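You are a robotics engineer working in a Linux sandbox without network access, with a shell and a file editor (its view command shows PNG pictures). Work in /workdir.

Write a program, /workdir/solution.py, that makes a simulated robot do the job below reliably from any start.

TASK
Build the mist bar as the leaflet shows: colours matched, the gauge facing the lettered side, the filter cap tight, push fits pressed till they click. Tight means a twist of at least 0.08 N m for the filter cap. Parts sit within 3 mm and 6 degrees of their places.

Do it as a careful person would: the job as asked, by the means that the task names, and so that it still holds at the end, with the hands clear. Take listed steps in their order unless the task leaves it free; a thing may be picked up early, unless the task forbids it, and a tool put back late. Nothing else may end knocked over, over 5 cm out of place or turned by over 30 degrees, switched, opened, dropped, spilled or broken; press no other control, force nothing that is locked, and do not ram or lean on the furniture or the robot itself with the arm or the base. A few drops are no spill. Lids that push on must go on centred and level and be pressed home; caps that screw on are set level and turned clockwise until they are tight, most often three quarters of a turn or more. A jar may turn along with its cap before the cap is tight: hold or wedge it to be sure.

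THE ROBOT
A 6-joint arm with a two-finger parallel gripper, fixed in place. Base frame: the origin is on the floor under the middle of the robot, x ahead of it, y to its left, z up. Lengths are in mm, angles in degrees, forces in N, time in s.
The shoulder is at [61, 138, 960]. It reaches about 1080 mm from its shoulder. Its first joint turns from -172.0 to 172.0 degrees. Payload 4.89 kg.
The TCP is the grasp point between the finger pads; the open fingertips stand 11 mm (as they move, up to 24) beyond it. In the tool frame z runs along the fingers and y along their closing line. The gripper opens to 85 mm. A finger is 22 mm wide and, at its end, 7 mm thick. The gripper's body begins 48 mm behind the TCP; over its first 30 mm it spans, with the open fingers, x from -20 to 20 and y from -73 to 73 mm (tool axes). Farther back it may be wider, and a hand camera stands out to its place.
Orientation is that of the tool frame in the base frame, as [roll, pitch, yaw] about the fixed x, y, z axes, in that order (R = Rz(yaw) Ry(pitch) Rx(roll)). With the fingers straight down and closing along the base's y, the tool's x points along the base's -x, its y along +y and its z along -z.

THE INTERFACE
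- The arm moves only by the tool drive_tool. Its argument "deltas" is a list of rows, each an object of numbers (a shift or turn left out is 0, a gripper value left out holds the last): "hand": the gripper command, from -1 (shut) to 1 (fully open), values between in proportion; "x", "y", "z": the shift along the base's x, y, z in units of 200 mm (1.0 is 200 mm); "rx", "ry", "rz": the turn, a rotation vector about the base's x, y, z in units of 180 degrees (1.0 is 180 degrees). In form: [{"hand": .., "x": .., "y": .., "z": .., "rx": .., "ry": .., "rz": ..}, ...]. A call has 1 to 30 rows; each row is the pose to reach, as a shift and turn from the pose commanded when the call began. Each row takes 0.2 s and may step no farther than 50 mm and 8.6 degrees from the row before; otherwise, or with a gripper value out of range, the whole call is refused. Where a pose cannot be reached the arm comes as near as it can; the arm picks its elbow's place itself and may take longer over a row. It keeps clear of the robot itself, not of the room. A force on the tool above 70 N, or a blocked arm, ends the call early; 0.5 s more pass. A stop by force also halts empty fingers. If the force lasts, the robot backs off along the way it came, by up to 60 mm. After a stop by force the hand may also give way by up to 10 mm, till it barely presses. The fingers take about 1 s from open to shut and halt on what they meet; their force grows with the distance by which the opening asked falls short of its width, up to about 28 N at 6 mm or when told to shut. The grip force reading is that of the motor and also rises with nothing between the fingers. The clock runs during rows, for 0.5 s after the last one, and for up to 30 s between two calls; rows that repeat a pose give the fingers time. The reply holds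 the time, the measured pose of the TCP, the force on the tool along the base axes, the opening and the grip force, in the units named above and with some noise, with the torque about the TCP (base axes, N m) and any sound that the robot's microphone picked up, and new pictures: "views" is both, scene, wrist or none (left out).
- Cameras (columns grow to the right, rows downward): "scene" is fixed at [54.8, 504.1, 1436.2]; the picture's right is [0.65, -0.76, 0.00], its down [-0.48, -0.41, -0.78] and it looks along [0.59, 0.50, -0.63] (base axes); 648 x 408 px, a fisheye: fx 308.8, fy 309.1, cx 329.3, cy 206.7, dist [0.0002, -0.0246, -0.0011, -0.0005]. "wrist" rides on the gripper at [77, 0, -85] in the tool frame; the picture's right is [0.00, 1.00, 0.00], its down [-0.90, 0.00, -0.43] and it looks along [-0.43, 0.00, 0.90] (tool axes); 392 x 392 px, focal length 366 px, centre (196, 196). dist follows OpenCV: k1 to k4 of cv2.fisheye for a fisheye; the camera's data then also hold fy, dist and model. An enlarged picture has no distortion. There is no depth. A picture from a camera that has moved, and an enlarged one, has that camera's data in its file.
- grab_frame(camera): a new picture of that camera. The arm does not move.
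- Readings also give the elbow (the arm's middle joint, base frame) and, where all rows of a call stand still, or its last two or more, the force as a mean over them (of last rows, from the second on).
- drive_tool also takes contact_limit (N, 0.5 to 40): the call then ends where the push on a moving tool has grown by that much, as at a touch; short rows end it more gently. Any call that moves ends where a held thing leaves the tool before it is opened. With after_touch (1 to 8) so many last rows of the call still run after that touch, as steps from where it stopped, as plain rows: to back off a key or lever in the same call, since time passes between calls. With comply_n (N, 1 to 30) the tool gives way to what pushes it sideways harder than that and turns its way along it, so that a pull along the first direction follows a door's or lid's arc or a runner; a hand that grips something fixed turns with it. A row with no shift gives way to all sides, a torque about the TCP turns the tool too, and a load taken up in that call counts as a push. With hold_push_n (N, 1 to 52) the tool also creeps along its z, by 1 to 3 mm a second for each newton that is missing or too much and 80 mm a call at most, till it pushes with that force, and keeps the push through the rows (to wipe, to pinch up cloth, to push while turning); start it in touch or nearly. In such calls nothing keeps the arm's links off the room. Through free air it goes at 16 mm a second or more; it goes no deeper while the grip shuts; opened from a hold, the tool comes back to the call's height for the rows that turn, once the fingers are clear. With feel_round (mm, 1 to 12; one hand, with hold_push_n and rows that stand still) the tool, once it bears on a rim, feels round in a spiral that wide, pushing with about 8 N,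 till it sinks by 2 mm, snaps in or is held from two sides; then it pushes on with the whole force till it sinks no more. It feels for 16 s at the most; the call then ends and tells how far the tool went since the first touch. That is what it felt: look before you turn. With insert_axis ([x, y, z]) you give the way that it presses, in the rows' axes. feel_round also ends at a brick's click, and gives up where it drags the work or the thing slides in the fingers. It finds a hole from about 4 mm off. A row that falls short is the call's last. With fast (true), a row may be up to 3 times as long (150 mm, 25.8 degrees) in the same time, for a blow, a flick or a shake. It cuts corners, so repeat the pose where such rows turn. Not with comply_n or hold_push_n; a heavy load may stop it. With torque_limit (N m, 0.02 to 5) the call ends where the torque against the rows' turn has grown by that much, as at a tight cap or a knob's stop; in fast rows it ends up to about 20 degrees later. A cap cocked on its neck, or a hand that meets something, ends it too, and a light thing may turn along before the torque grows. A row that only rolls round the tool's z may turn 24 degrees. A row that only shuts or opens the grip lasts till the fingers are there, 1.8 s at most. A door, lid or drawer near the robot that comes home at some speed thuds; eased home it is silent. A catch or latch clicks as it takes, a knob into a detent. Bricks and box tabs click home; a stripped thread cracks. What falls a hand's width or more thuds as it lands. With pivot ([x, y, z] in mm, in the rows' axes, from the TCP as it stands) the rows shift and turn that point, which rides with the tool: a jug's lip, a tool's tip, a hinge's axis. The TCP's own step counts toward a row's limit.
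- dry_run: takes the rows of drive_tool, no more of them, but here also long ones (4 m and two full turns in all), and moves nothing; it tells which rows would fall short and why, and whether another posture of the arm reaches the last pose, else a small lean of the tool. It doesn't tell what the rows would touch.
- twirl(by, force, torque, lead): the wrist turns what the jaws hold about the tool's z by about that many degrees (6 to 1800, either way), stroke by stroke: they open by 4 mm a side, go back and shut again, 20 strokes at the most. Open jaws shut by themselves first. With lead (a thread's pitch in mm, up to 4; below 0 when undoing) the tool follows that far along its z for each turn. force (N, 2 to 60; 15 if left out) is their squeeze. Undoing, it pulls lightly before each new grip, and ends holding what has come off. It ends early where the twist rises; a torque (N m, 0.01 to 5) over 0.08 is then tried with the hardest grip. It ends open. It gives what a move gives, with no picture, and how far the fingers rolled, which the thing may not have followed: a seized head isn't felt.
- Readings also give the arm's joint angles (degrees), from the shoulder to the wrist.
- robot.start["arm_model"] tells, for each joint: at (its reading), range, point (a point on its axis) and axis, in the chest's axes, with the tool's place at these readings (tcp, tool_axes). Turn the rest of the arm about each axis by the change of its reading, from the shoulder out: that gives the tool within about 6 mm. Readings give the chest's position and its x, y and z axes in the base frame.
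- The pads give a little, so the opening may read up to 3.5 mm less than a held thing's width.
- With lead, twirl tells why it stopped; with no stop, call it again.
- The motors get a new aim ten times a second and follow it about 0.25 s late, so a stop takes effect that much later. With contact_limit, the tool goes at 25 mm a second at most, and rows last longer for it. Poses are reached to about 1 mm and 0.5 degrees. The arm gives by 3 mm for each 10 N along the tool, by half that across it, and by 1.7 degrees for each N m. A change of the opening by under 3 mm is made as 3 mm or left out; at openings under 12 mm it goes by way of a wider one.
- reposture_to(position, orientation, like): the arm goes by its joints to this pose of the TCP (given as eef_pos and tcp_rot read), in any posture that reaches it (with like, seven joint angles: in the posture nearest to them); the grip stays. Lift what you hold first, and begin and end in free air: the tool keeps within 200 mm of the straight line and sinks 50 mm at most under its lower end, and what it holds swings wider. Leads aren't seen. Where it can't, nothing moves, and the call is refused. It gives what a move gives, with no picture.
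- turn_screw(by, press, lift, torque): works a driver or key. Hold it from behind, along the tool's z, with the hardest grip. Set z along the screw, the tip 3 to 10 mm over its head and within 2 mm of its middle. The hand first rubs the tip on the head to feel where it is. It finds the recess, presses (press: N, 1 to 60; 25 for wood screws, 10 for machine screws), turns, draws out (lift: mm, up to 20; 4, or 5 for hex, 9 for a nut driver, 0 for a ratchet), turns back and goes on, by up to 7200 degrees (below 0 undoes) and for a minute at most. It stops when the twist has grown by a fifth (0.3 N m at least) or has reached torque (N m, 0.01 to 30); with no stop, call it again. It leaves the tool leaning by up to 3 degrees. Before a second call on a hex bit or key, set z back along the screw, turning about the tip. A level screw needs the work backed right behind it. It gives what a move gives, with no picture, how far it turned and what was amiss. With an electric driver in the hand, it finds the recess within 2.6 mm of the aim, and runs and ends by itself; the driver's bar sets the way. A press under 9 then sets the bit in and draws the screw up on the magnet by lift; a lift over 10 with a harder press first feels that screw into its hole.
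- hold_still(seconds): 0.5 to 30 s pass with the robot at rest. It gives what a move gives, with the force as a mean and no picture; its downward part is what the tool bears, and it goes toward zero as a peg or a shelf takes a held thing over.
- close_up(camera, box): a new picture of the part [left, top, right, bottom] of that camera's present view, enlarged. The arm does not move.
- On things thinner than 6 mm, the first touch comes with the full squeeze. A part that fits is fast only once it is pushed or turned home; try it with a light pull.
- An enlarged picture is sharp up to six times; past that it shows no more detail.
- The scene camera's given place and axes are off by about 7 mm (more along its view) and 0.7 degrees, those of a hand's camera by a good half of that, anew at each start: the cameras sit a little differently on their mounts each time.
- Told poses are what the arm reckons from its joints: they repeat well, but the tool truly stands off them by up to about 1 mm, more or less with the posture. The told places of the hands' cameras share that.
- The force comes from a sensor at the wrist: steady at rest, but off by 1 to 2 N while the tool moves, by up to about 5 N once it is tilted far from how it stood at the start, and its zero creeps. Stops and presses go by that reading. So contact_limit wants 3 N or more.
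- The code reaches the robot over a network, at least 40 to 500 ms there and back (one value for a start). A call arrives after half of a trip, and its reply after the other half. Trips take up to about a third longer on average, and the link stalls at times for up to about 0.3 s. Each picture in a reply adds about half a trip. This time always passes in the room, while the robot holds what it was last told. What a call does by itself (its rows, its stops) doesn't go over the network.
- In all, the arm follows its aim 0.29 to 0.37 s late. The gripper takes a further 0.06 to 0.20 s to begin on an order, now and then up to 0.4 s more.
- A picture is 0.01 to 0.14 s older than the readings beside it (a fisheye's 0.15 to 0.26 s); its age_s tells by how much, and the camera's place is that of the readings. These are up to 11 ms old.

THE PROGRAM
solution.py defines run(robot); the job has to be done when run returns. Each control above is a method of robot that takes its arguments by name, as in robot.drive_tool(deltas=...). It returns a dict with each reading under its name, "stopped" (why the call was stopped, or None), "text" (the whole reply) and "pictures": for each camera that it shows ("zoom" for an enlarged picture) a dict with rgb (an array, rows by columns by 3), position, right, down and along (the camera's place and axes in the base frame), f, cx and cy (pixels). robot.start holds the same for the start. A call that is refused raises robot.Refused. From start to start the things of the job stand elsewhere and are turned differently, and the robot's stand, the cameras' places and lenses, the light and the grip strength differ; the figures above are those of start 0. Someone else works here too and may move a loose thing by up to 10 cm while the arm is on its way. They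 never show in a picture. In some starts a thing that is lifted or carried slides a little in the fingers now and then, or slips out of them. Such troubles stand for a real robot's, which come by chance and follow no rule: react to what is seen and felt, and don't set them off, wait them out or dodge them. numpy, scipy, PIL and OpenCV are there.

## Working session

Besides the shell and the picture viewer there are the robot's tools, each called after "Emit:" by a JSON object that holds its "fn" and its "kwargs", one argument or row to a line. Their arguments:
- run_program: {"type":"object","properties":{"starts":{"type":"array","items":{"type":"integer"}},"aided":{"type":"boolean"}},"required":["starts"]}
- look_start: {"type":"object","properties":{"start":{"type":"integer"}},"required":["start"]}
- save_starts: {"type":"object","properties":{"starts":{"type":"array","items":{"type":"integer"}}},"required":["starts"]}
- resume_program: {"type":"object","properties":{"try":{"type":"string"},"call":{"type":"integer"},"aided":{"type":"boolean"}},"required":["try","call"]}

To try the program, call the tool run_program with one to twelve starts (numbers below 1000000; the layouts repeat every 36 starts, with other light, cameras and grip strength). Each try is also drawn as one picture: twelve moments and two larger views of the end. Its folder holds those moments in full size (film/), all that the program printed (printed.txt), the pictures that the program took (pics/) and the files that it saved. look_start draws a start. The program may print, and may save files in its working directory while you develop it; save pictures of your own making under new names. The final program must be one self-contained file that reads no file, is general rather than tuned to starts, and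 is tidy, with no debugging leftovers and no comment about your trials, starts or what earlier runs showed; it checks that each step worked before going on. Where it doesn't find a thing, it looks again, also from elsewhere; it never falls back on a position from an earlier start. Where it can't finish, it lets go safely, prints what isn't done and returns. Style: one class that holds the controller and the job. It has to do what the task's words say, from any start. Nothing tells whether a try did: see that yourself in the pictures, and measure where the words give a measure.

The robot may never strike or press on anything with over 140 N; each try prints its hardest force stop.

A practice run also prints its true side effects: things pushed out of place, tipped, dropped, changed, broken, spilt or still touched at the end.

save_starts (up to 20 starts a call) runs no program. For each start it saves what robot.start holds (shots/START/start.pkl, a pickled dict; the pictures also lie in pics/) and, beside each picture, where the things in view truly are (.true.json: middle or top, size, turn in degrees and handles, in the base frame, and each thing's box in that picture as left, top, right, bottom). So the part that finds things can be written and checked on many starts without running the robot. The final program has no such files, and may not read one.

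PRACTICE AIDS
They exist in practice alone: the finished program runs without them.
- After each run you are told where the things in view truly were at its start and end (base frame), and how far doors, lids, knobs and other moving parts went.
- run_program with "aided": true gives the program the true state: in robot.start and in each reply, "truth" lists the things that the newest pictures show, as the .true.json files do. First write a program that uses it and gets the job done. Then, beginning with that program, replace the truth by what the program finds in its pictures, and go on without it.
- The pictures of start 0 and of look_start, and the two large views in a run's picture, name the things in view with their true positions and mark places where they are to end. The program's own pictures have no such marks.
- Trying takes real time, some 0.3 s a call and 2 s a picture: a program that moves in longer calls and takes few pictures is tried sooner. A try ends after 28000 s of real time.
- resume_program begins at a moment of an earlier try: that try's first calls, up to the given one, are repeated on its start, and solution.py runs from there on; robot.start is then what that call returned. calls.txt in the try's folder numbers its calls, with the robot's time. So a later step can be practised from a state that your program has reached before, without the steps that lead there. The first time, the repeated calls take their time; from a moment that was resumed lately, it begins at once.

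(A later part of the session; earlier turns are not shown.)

View /workdir/tmp/a.png

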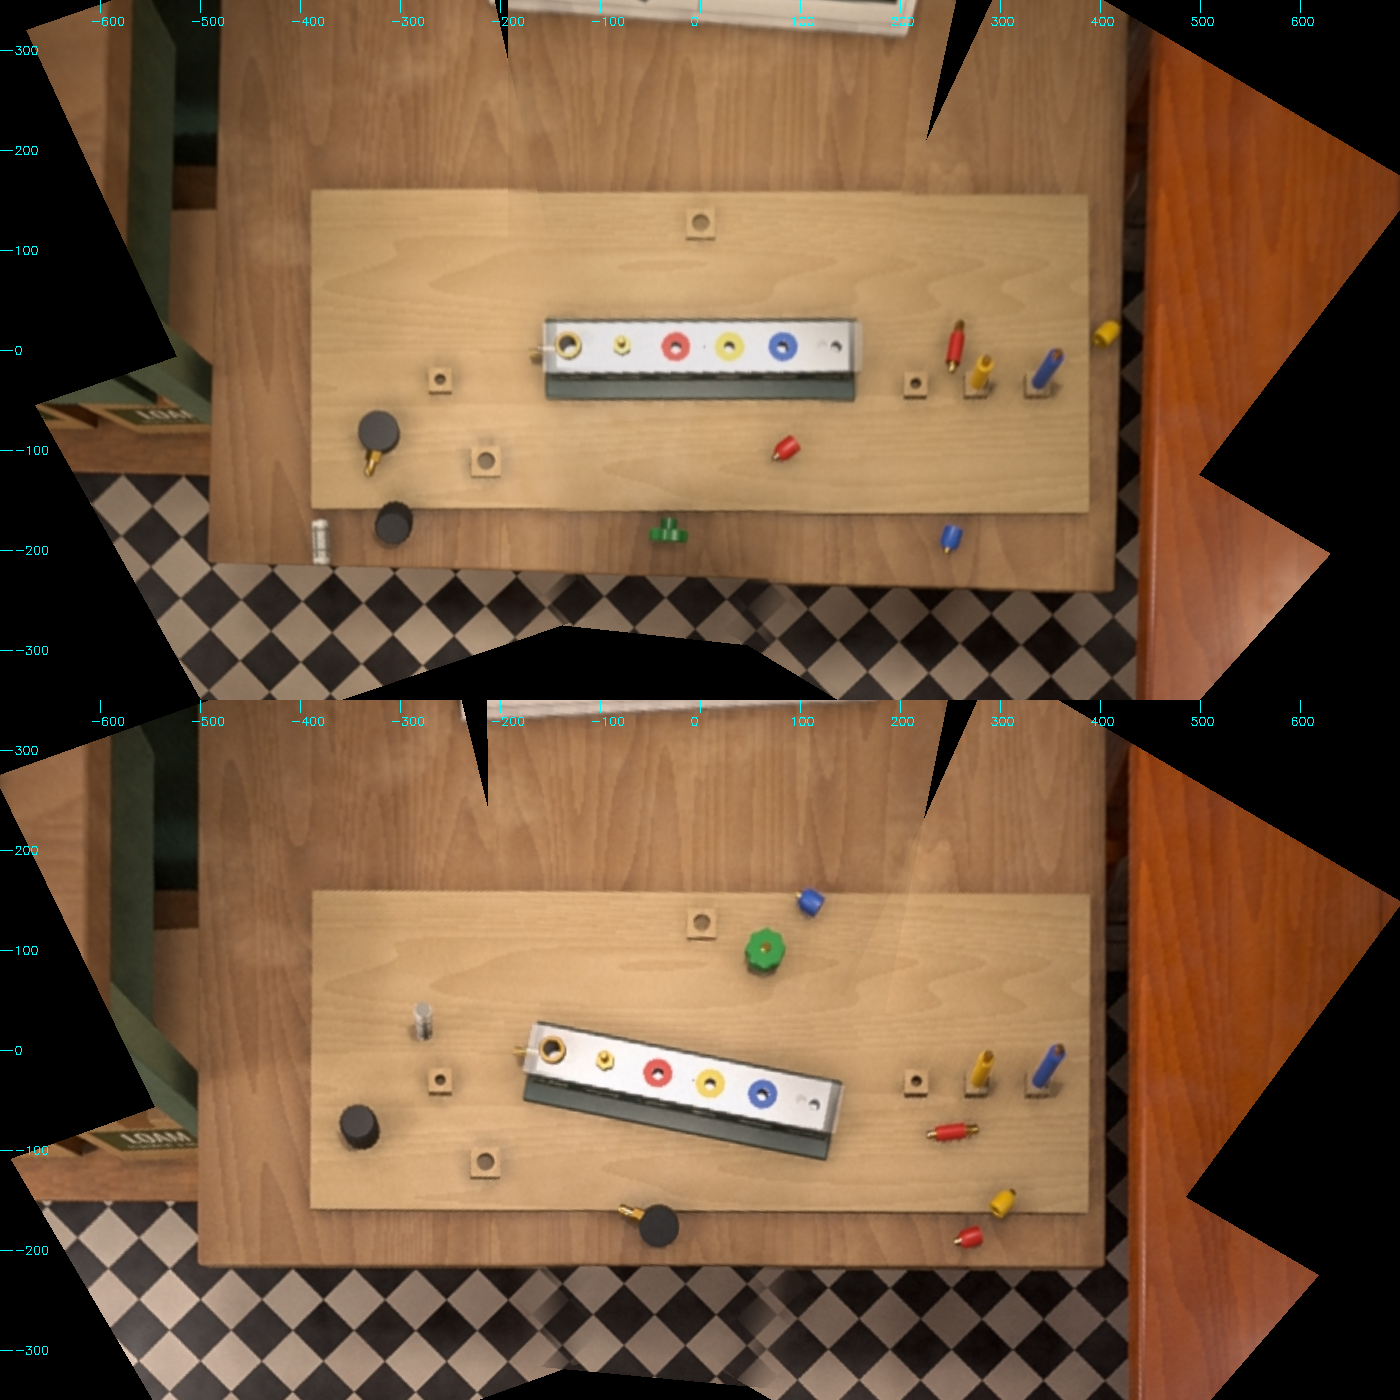

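```bash
cd /workdir; ls; wc -l *.py
```

```text
cal0.py
eng0.py
exp_common.py
geo0.py
lib0.py
mont.py
ortho0.py
pics
runs
sheet.py
shots
solution.py
start0
survey.py
tmp
vw.py
   52 cal0.py
   66 eng0.py
   46 exp_common.py
   74 geo0.py
   66 lib0.py
   12 mont.py
   22 ortho0.py
   13 sheet.py
  125 solution.py
   16 survey.py
   14 vw.py
  506 total
```

```bash
cd /workdir; cat lib0.py exp_common.py
```

```text
import numpy as np, pickle, time
from scipy.spatial.transform import Rotation as Rot
def rot(v): return Rot.from_rotvec(v,degrees=True).as_matrix()
def tool_R(yaw, tilt=0.0, roll=0.0):
    "tool x (camera side) points to azimuth yaw; tilt>0: camera high"
    a=np.radians(yaw)
    x=np.array([np.cos(a),np.sin(a),0]);z=np.array([0,0,-1.]);y=np.cross(z,x)
    return np.c_[x,y,z]@rot([0,tilt,0])@rot([roll,0,0])
O=np.array([60,0,960.])
def ik(p,R):
    W=p-242*R[:,2]-O; rho=np.hypot(W[0],W[1])
    if rho<200: return None
    q1=np.arctan2(W[1],W[0])-np.arcsin(134/rho)
    B=rot([0,0,-np.degrees(q1)]); W=B@W; z=B@R[:,2]; x=B@R[:,0]
    q6=np.arccos(np.clip(z[1],-1,1)); ph=np.arctan2(-z[0],-z[2])
    e=np.array([np.cos(ph),0,-np.sin(ph)])
    q7=np.arctan2(x@np.cross(z,-e),x@-e)
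    P=W-100*e; d=np.hypot(P[0],P[2]); c=(d*d-425**2-392**2)/(2*425*392)
    if abs(c)>1: return None
    q4=np.arccos(c); q2=np.arctan2(P[0],P[2])-np.arctan2(392*np.sin(q4),425+392*c)
    return np.degrees([q1,q2,q4,q2+q4-ph,q6,q7])
def fkR(q):
    return rot([0,0,q[0]])@rot([0,q[1]+q[2]-q[3],0])@rot([90-q[4],0,0])@rot([0,0,-q[5]])@np.diag([-1.,1,-1])
def ok(p,R):
    q=ik(p,R)
    return q is not None and 15<q[2]<150 and 20<q[4]<160 and abs(q[5])<170
class Arm:
    def __init__(s,robot):
        s.r=robot; s.last=robot.start; s.sync(); s.hand=1.0; s.shots=[]
    def meas(s):
        return np.array(s.last['eef_pos'],float),Rot.from_euler('xyz',s.last['tcp_rot'],degrees=True).as_matrix()
    def sync(s): s.p,s.R=s.meas()
    def run(s,poses,**kw):
        while poses:
            part,poses=poses[:30],poses[30:]
            rows=[]
            for p,R in part:
                d=(p-s.p)/200; rv=Rot.from_matrix(R@s.R.T).as_rotvec(degrees=True)/180
                rows.append(dict(hand=s.hand,x=d[0],y=d[1],z=d[2],rx=rv[0],ry=rv[1],rz=rv[2]))
            s.last=s.r.drive_tool(deltas=rows,**kw)
            if s.last['stopped'] or 'out of reach' in s.last['text']:
                s.sync(); break
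            s.p,s.R=part[-1]
        return s.last
    def go(s,p,R=None,hand=None,step=45.,astep=8.,hold=0,**kw):
        p=np.array(p,float); R=s.R if R is None else R
        if hand is not None: s.hand=hand
        q0,q1=ik(s.p,s.R),ik(p,R)
        n=1
        while True:
            if np.allclose(R,s.R,atol=1e-6): P=[(s.p+(p-s.p)*i/n,R) for i in range(n+1)]
            else: P=[(s.p+(p-s.p)*i/n,fkR(q0+(q1-q0)*i/n)) for i in range(n+1)]
            if all(np.linalg.norm(a[0]-b[0])<=step and np.degrees(Rot.from_matrix(a[1]@b[1].T).magnitude())<=astep for a,b in zip(P,P[1:])): break
            n+=1
        return s.run(P[1:]+[P[-1]]*hold,**kw)
    def pose_for(s,pt,dist,R):
        al=R@np.array([-0.43,0,0.903]); c=np.array(pt)-al*dist
        return c-R@np.array([77,0,-85.])
    def shot(s,tag,box=None,cam='wrist'):
        r=s.r.close_up(camera=cam,box=[float(b) for b in box]) if box is not None else s.r.grab_frame(camera=cam)
        pic=dict(r['pictures']['zoom' if box is not None else cam]); pic['tag']=tag; pic['tcp'],pic['R']=s.meas(); pic['truth']=r.get('truth'); pic['gap']=s.last['finger_gap']
        s.shots.append(pic); return pic
    def save(s): pickle.dump(s.shots,open('shots.pkl','wb'))
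def proj(pic,P):
    d=np.array(P)-pic['position']; z=d@pic['along']
    return np.stack([pic['cx']+pic['f']*(d@pic['right'])/z,pic['cy']+pic['f']*(d@pic['down'])/z],-1)
def H(g): return float(np.clip(g/42.5-1,-1,1))
def V(*a): return np.array(a,float)
def azv(a,t=90): return V(np.cos(np.radians(a))*np.sin(np.radians(t)),np.sin(np.radians(a))*np.sin(np.radians(t)),np.cos(np.radians(t)))
MO=V(596.19,442.31,770.5); MU=azv(-42.85); Z=V(0,0,1)
def port(k): return MO+MU*(50*k-125)
def log(a,tag):
    r=a.last; skip=('clock','eef_pos','tcp_rot','contact_force','moment','finger_gap','grasp_force','joint','elbow','chest','mean force')
    print(f"{tag}: t={r['clock']} p={r['eef_pos']} cmd={a.p.round(1).tolist()} F={r.get('mean force',r['contact_force'])} M={r['moment']} gap={r['finger_gap']} gf={r['grasp_force']}",[l for l in r['text'].split('\n') if not l.startswith(skip)])
def grip(a,g):
    a.hand=H(g); a.run([(a.p,a.R)]*2)
def hop(a,p,R,z=930,**kw):
    a.go([a.p[0],a.p[1],max(a.p[2],z)]); a.go([p[0],p[1],max(p[2],z)],R); a.go(p,**kw)
def zoomtcp(a,tag,h=90):
    a.shot(tag,[196-h,392-2*h-40,196+h,352])
def fish(a,P,half):
    c=a.r.start['pictures']['scene']; d=np.array(P)-c['position']; x,y,z=d@c['right'],d@c['down'],d@c['along']; r=np.hypot(x,y); th=np.arctan2(r,z)
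    td=th*(1+c['dist'][0]*th**2+c['dist'][1]*th**4); u=c['cx']+c['f']*td*x/r; v=c['cy']+c['f']*td*y/r; h=c['f']*half/np.linalg.norm(d)
    return [max(u-h,0),max(v-h,0),min(u+h,648),min(v+h,408)]
def side(a,tag,P,half=70): a.shot(tag,fish(a,P,half),'scene')
def ext(g): return 24-57*(1-np.sqrt(1-((g/2-6)/57)**2))
def pick(a,bottom,ax,hg,w,floor,yaw,tilt,tag):
    R=tool_R(yaw,tilt); G=bottom+ax*hg; s,c=abs(np.sin(np.radians(tilt))),np.cos(np.radians(tilt))
    up=min(G[2]-floor-1,14)
    loc=V(np.sign(tilt)*min(-11+up*s,0) if abs(tilt)>30 else 0,0,ext(w)-up*c)
    p=G-R@loc; print(tag,'ik',ik(p,R).round())
    grip(a,w+16); hop(a,p+[0,0,25],R,900); a.go(p,contact_limit=6); log(a,tag+' at'); zoomtcp(a,tag+' at')
    grip(a,0); log(a,tag+' grip'); b=a.R.T@(bottom-a.p); axl=a.R.T@ax
    a.go(a.p+[0,0,70],hold=2); zoomtcp(a,tag+' hand'); a.shots[-1]['inhand']=(b,axl)
    return b,axl
def put(a,held,target,entry,yaw,tag,w,depth=0,steps=0):
    b,axl=held; tilt=-np.degrees(np.arctan2(-axl[0],-axl[2])); R=tool_R(yaw,tilt); print('tilt',tilt,(R@axl).round(2))
    p=target-R@b; print(tag,'ik',ik(p,R).round())
    hop(a,p+[0,0,entry+12],R,930,hold=3); zoomtcp(a,tag+' over'); a.shots[-1]['inhand']=held
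    a.go(p+[0,0,depth-3],contact_limit=4); log(a,tag+' in'); print('   bottom z rel target',(a.p+a.R@b-target).round(1))
    for i in range(steps):
        a.go(a.p-[0,0,2],hold=2); log(a,' step')
        if 'heard' in a.last['text']: break
    zoomtcp(a,tag+' in')
def leave(a,w,tag,P):
    grip(a,w+14); a.go(a.p-a.R[:,2]*25+[0,0,25]); side(a,tag+' left',P,50)
def press(a,P,top,tag):
    grip(a,0); hop(a,V(P[0],P[1],top+24+15),tool_R(227),900); a.go(V(P[0],P[1],top+24-12),contact_limit=4); log(a,tag+' touch'); print('   top',a.p[2]-23.8-770.3)
    for i in range(8):
        a.go(a.p-[0,0,2],hold=2); log(a,' step')
        if 'heard' in a.last['text']: break
    a.go(a.p+[0,0,50]); side(a,tag+' pressed',P,50)
```

```bash
cd /workdir; cat eng0.py geo0.py cal0.py ortho0.py vw.py
```

```text
import numpy as np, cv2
from scipy.spatial.transform import Rotation as Rot
from scipy.ndimage import map_coordinates
def rot(v): return Rot.from_rotvec(v,degrees=True).as_matrix()
def unit(v): return v/np.maximum(np.linalg.norm(v,axis=-1,keepdims=True),1e-9)
def lathe(profile, wave=None, frame=np.eye(3), origin=(0,0,0), n=72):
    r,h=np.array([p[:2] for p in profile],float).T; mat=[p[2] for p in profile[:-1]]
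    th=np.linspace(0,2*np.pi,n,endpoint=False)
    rr=r[:,None]*np.ones(n)
    if wave:
        for i in wave[0]: rr[i]*=wave[1](th)
    V=np.stack([rr*np.cos(th),rr*np.sin(th),h[:,None]+0*th],-1)@frame.T+origin
    W=np.roll(V,-1,1)
    N=unit(np.cross(W[1:]-V[:-1],V[1:]-W[:-1]))*-1
    N=unit(np.cross(W[:-1]-V[1:],W[1:]-V[:-1]))
    C=(V[1:]+V[:-1]+W[1:]+W[:-1])/4
    E=[]
    for i,m in enumerate(mat):
        d=V[i+1]-V[i]; L=np.linalg.norm(d[0]); k=max(1,int(round(L/1.5)))
        if abs(h[i+1]-h[i])>.3:
            for t in (np.arange(k)+.5)/k:
                E.append((V[i]+t*d,unit(d),N[i],np.roll(N[i],1,0),[m]*n,[m]*n,np.full(n,L/k)))
        if i:
            d=W[i]-V[i]; E.append(((V[i]+W[i])/2,unit(d),N[i-1],N[i],[mat[i-1]]*n,[m]*n,np.linalg.norm(d,axis=1)))
    E=[np.concatenate(c) for c in zip(*E)]
    return dict(E=E,r=rr.min(1),h=h+1e-6*np.arange(len(h)),frame=frame,origin=np.array(origin,float))
def inside(model,P):
    hit=np.zeros(P.shape[:-1],bool)
    for s in model:
        q=(P-s['origin'])@s['frame']
        hit|=(np.hypot(q[...,0],q[...,1])<np.interp(q[...,2],s['h'],s['r'],0,0)-.3)&(q[...,2]>s['h'][0]+.2)&(q[...,2]<s['h'][-1]-.2)
    return hit
def outline(model,eye,crease=False):
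    P,T,N1,N2,m1,m2,w=[np.concatenate(c) for c in zip(*[s['E'] for s in model])]
    d=unit(eye-P); a=(N1*d).sum(1)>0; b=(N2*d).sum(1)>0
    k=(a!=b)|(a&b&((m1!=m2)|(crease&((N1*N2).sum(1)<.5))))
    k[k]=~inside(model,P[k,None]+d[k,None]*np.arange(.7,45,1.)[:,None]).any(1)
    return P[k],T[k],w[k],np.nonzero(k)[0]
def project(v,P):
    d=(P-v['o'])@v['A']; return d[...,:2]/d[...,2:]*v['f']+v['c']
def mkview(pic,c):
    A=np.c_[pic['right'],pic['down'],pic['along']]; U,_,V=np.linalg.svd(A);A=U@V
    return dict(o=pic['position']+A@c[:3],A=A@rot(c[3:6]),f=pic['f'],c=np.array([pic['cx'],pic['cy']])-.5,rgb=pic['rgb'])
def feat(v):
    if 'F' not in v:
        f=np.log(cv2.GaussianBlur(v['rgb'].astype(np.float32),(0,0),.8)+25)
        v['F']=np.dstack([f[...,0]-f[...,1],f[...,1]-f[...,2],f[...,1]*.25])
    return v['F']
def edges(v,model,p,R,reach):
    P,T,w,idx=outline(model,(v['o']-p)@R)
    X=P@R.T+p; uv=project(v,X); t=unit(project(v,X+.1*T@R.T)-uv); n=np.c_[t[:,1],-t[:,0]]
    sc=v['f']/np.linalg.norm(p-v['o']); L=max(reach*sc,2.5)
    s=np.arange(-L-1,L+1.01,.5); q=(uv[:,None]+n[:,None]*s[:,None]).astype(np.float32)
    pf=cv2.remap(feat(v),q[...,0],q[...,1],cv2.INTER_LINEAR,borderMode=cv2.BORDER_REPLICATE)
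    g=np.linalg.norm(pf[:,4:]-pf[:,:-4],axis=2); s=s[2:-2]
    j=(g*np.exp(-.5*(s/L)**2)).argmax(1); gm=g[np.arange(len(j)),j]
    pf=cv2.remap(v['rgb'].astype(np.float32),q[...,0],q[...,1],cv2.INTER_LINEAR,borderMode=cv2.BORDER_REPLICATE)
    g=np.linalg.norm(pf[:,4:]-pf[:,:-4],axis=2)*(np.abs(s-s[j][:,None])<2.1)
    ww=np.maximum(g-.6*g.max(1,keepdims=True),0); d=(ww*s).sum(1)/(ww.sum(1)+1e-9)
    k=(gm>.04)&(uv>3).all(1)&(uv<388).all(1)
    return idx[k],(uv+n*d[:,None])[k],n[k]/sc,np.sqrt(w[k])
def draw(v,model,p,R,z=2):
    im=cv2.resize(v['rgb'],None,fx=z,fy=z,interpolation=cv2.INTER_CUBIC)
    P,T,w,_=outline(model,(v['o']-p)@R,True)
    for u in project(v,P@R.T+p): cv2.circle(im,tuple(((u+.5)*z*16-8).astype(int).tolist()),20,(0,255,255),-1,cv2.LINE_AA,4)
    return im
from eng0 import *
from vw import *
from scipy.optimize import least_squares
import sys
def hexw(th): return 1/np.cos((th+np.pi/6)%(np.pi/3)-np.pi/6)
def riser(g,L): 
    r0,h0,r1,r2,h2,c0,c1,c2,c3=g
    return [lathe([(0,0,'b'),(r0-c0,0,'b'),(r0,c1,'b'),(r0,h0,'m'),(r1,h0,'m'),(r1,L-h2,'m'),(r2,L-h2,'b'),(r2,L-c3,'b'),(r2-c2,L,'b'),(0,L,'b')])]
def nozzle(g):
    r0,h0,r1,h1,r2,r3,L=g
    return [lathe([(0,0,'m'),(r0,0,'m'),(r0,h0,'m'),(r1,h1,'m'),(r2,h1,'b'),(r3,L,'b'),(0,L,'b')])]
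def cart(g):
    r,c0,c1,L,r2,h2=g
    return [lathe([(0,0,'m'),(r-c0,0,'m'),(r,c1,'m'),(r,h2,'m'),(r2,h2+.01,'m'),(r2,L-h2-.01,'m'),(r,L-h2,'m'),(r,L-c1,'m'),(r-c0,L,'m'),(0,L,'m')])]
def cap(g):
    r,h,r1,L=g
    return [lathe([(0,0,'m'),(r,0,'m'),(r,h,'m'),(r1,L,'m'),(0,L,'m')])]
def wheel(g):
    r0,h0,r1,a,h1,r2,L,c=g
    return [lathe([(0,0,'m'),(r0,0,'m'),(r0,h0,'m'),(r1-c,h0,'m'),(r1,h0+c,'m'),(r1,h1-c,'m'),(r1-c,h1,'m'),(r2,h1,'b'),(r2-1,L,'b'),(0,L,'b')],wave=([3,4,5,6],lambda t:1+a/r1*np.cos(8*t)),n=96)]
def gauge(g):
    r0,h0,r1,hc,r,t,c0,c1,ph=g
    return [lathe([(0,0,'b'),(r0-c0,0,'b'),(r0,c1,'b'),(r0,h0,'b'),(r1,h0,'b'),(r1,hc-r+2,'b'),(0,hc-r+2,'b')],wave=([4,5],hexw),frame=rot([0,0,ph])),
            lathe([(0,-t,'m'),(r,-t,'m'),(r,t,'m'),(0,t,'m')],frame=rot([90,0,0]),origin=(0,0,hc))]
M={'riser':(lambda g:riser(g,51),[5,14,7.5,4,10,1,2,1,2],51),'nozzle':(nozzle,[9.5,15,5,21,4,3,26],26),'cartridge':(cart,[8,1.5,2,44,7.7,5],44),'cap':(cap,[17.7,27,15,31],31),
   'wheel':(wheel,[7.5,10,18,1,21,4.5,22,1],22),'gauge':(gauge,[5,14,6,43,20,9,1,2,0],63)}
def allP(model): return np.concatenate([s['E'][0] for s in model])
def fit(views,model,p,R,reaches):
    P0=allP(model); c=(P0.max(0)+P0.min(0))/2
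    for reach in reaches:
        ob=[edges(v,model,p,R,reach) for v in views]
        def pose(x): R2=rot(x[3:])@R; return p+R@c+x[:3]-R2@c,R2
        def res(x):
            q,Q=pose(x); return np.concatenate([((project(v,P0[i]@Q.T+q)-e)*n).sum(1) for v,(i,e,n,w) in zip(views,ob)])
        x=np.zeros(6); w=np.concatenate([o[3] for o in ob])
        r=res(x); J=np.stack([(res(x+d*.01)-r)/.01 for d in np.eye(6)],1)
        for _ in range(4):
            W=w**2/(1+((r+J@x)/(reach*.3))**2)
            x=-np.linalg.solve(J.T@(J*W[:,None])+np.diag([.1]*3+[.02]*3),J.T@(W*r))
        p,R=pose(x)
    tot=sum(outline(model,(v['o']-p)@R)[2].sum() for v in views)
    return p,R,(w**2*np.exp(-((r+J@x)/.3)**2)).sum()/tot
name=sys.argv[1]; mk,g,L=M[name]; g=np.array(g,float); items=[]
for s in (0,41,60,66):
    S=load(f'006_start{s}'); x=pickle.load(open(f'tmp/cal{s}.pkl','rb'))
    for t in S[0]['all']:
        if name not in t['name'] or (name=='riser' and t['size'][2]!=51): continue
        V=[mkview(p,x[6:12]) for p in S if name in p['tag']]
        V=[v for v in V if np.linalg.norm(project(v,np.array(t['centre']))-196)<45][:2]
        if not V: continue
        best=None; model=mk(g)
        for az in range(0,360,20):
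          for sp in ((0,22.5) if name=='wheel' else (90,) if name=='gauge' else (0,)):
            R=rot([0,0,az])@rot([0,t['tilt'],0])@rot([0,0,sp]); p=np.array(t['centre'])-R[:,2]*L/2
            o=fit(V,model,p,R,[3,3,2,2,1,1,.6])
            if best is None or o[2]>best[2]: best=o
        p,R,q=best; print(s,t['centre'],t['yaw'],t['tilt'],(p+R[:,2]*L/2).round(1),'az %.0f tilt %.1f q %.2f'%(np.degrees(np.arctan2(R[1,2],R[0,2])),np.degrees(np.arccos(R[2,2])),q))
        items.append([V,p,R])
for it in range(5):
    model=mk(g); OB=[[edges(v,model,p,R,1. if it<3 else .6) for v in V] for V,p,R in items]; n0=len(allP(model))
    def res(x):
        P0=allP(mk(g+x[:len(g)])); 
        if len(P0)!=n0: P0=allP(model)
        o=[x[:len(g)]*.3]
        for (V,p,R),ob,y in zip(items,OB,x[len(g):].reshape(-1,6)):
            o+=[((project(v,P0[i]@(rot(y[3:])@R).T+p+y[:3])-e)*n).sum(1) for v,(i,e,n,w) in zip(V,ob)]+[y*.05]
        return np.concatenate(o)
    x=np.zeros(len(g)+6*len(items)); r=res(x); J=np.stack([(res(d*.001)-r)/.001 for d in np.eye(len(x))],1)
    for _ in range(6):
        W=1/(1+((r+J@x)/.2)**2); x=-np.linalg.solve(J.T@(J*W[:,None]),J.T@(W*r))
    g=g+x[:len(g)]
    for I,y in zip(items,x[len(g):].reshape(-1,6)): I[1]=I[1]+y[:3]; I[2]=rot(y[3:])@I[2]
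print(name,g.round(2))
pickle.dump([draw(v,mk(g),p,R) for V,p,R in items for v in V],open(f'tmp/g_{name}.pkl','wb'))
from vw import *
from lib0 import *
from scipy.optimize import least_squares
from scipy.ndimage import map_coordinates
def camof(pic,c):
    A=np.c_[pic['right'],pic['down'],pic['along']]
    U,_,V=np.linalg.svd(A);A=U@V
    return pic['position']+A@c[:3],A@rot(c[3:6])
def pr(pic,c,P):
    o,A=camof(pic,c); d=(P-o)@A; f=pic['f']*(1+(c[6] if len(c)>6 else 0))
    return d[...,:2]/d[...,2:]*f+[pic['cx'],pic['cy']]
def man(x):
    return np.array(x[:3]),rot([0,0,x[3]])
def ringpts(x,k,n=48):
    o,R=man(x);t=np.linspace(0,2*np.pi,n,endpoint=False)
    return o+np.c_[x[4]*(k-.5)+x[5]*np.cos(t),x[5]*np.sin(t),0*t]@R.T
def calib(S,verbose=True,freef=False):
    m=[t for t in S[0]['all'] if 'manifold' in t['name']][0]
    P=[p for p in S if p['tag'] in('calz',)]
    x=np.r_[m['centre'][:2],774,m['yaw'],46,13.5,np.zeros(7)]
    # init from blobs
    obs=[]
    for p in P:
        f=np.log(cv2.GaussianBlur(p['rgb'].astype(np.float32),(0,0),1)+10)
        for k,mk in enumerate([f[...,0]-f[...,1]>.7,(f[...,1]-f[...,2]>.75)&(f[...,0]-f[...,1]<.45),f[...,2]-f[...,0]>.25]):
            g=pr(p,x[6:],ringpts(x,k)).mean(0)
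            cs,_=cv2.findContours(mk.astype(np.uint8),cv2.RETR_EXTERNAL,cv2.CHAIN_APPROX_NONE)
            cs=[c for c in cs if 800<cv2.contourArea(c)<2600]
            if cs:
                e=min((np.array(cv2.fitEllipse(c)[0])+.5 for c in cs),key=lambda e:np.linalg.norm(e-g))
                if np.linalg.norm(e-g)<30: obs.append((p,k,e))
    x=least_squares(lambda x:np.r_[np.concatenate([pr(p,x[6:],ringpts(x,k)).mean(0)-e for p,k,e in obs]),x[5]-13.5,x[6:9]/4,x[9:12]/.4,x[12]*1e4],x,loss='soft_l1').x
    for it in range(3):
        obs=[]
        for p in P:
            f=p['rgb'].astype(np.float32)
            for k in range(3):
                uv=pr(p,x[6:],ringpts(x,k)); t=np.roll(uv,-1,0)-np.roll(uv,1,0); n=np.c_[t[:,1],-t[:,0]];n/=np.linalg.norm(n,axis=1)[:,None]
                s=np.arange(-5,5.01,.25); q=uv[:,None]+n[:,None]*s[:,None]-.5
                pf=np.stack([map_coordinates(f[...,c],[q[...,1],q[...,0]],order=3,mode='nearest') for c in range(3)],-1)
                g=np.linalg.norm(pf[:,4:]-pf[:,:-4],axis=2); w=np.maximum(g-.6*g.max(1,keepdims=True),0)
                d=(w*s[2:-2]).sum(1)/(w.sum(1)+1e-9)
                obs.append((p,k,uv+n*d[:,None],n))
        def res(x): return np.r_[np.concatenate([((pr(p,x[6:],ringpts(x,k))-e)*n).sum(1) for p,k,e,n in obs]),x[6:9]/4,x[9:12]/.4,x[12]*(1 if freef else 1e5)]
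        r=least_squares(res,x,loss='cauchy',f_scale=.5,x_scale='jac');x=r.x
    if verbose:
        print(m['centre'],m['yaw'],x.round(3))
        print('  per-view mean resid px',np.round([np.median(np.abs(v)) for v in r.fun[:-7].reshape(len(P),-1)],2))
    return x
if __name__=='__main__':
    for s in (0,41,60,66):
        S=load(f'006_start{s}'); calib(S,freef=True); x=calib(S); pickle.dump(x,open(f'tmp/cal{s}.pkl','wb'))
from eng0 import *
from vw import *
def ortho(views,org,yaw,z,W,Hh,res=1.):
    xs,ys=np.meshgrid(np.arange(-W,W,res),np.arange(Hh,-Hh,-res)); P=np.dstack([xs,ys,0*xs])@rot([0,0,yaw]).T+[org[0],org[1],z]
    out=[]
    for v in views:
        uv=project(v,P).astype(np.float32); im=cv2.remap(v['rgb'],uv[...,0],uv[...,1],cv2.INTER_LINEAR)
        ok=(uv>0).all(-1)&(uv<391).all(-1)&~((uv[...,1]>240)&(np.abs(uv[...,0]-196)>110)); w=ok*(1e-3+np.exp(-((uv-196)**2).sum(-1)/100**2))**3; out.append((im,w))
    return sum(i*w[...,None] for i,w in out)/(sum(w for i,w in out)[...,None]+1e-12)
if __name__=='__main__':
    ims=[]
    for s in (0,41,60,66):
        S=load(f'006_start{s}'); x=pickle.load(open(f'tmp/cal{s}.pkl','rb'))
        b=[t for p in S for t in p['truth'] if 'board' in t['name']]
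        if not b: continue
        b=b[0]; print(b)
        V=[mkview(p,x[6:12]) for p in S if p['tag']=='over']
        im=ortho(V,b['centre'],b['yaw'],732,700,350).astype(np.uint8).copy()
        for gx in range(-600,601,100): cv2.line(im,(gx+700,0),(gx+700,12),(0,255,255),1); cv2.putText(im,str(gx),(gx+690,25),0,.4,(0,255,255))
        for gy in range(-300,301,100): cv2.line(im,(0,350-gy),(12,350-gy),(0,255,255),1); cv2.putText(im,str(gy),(14,354-gy),0,.4,(0,255,255))
        ims.append(im)
    grid(ims[:2],cols=1)
import cv2,numpy as np,pickle
def load(run): return pickle.load(open(f'runs/{run}/shots.pkl','rb'))
def grid(ims,out='tmp/a.png',cols=4,size=None,labels=None):
    o=[]
    for k,im in enumerate(ims):
        if im.ndim==2: im=np.dstack([im]*3)
        im=np.ascontiguousarray(np.clip(im,0,255).astype(np.uint8)[...,::-1])
        if size: im=cv2.resize(im,(size,int(size*im.shape[0]/im.shape[1])),interpolation=cv2.INTER_AREA if size<im.shape[1] else cv2.INTER_CUBIC)
        if labels: cv2.putText(im,str(labels[k]),(4,14),0,.45,(0,255,255),1)
        o.append(im)
    h=max(i.shape[0] for i in o);w=max(i.shape[1] for i in o)
    o=[cv2.copyMakeBorder(i,0,h-i.shape[0],0,w-i.shape[1],0) for i in o]
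    while len(o)%cols: o.append(o[0]*0)
    cv2.imwrite(out,np.vstack([np.hstack(o[i:i+cols]) for i in range(0,len(o),cols)]))
```

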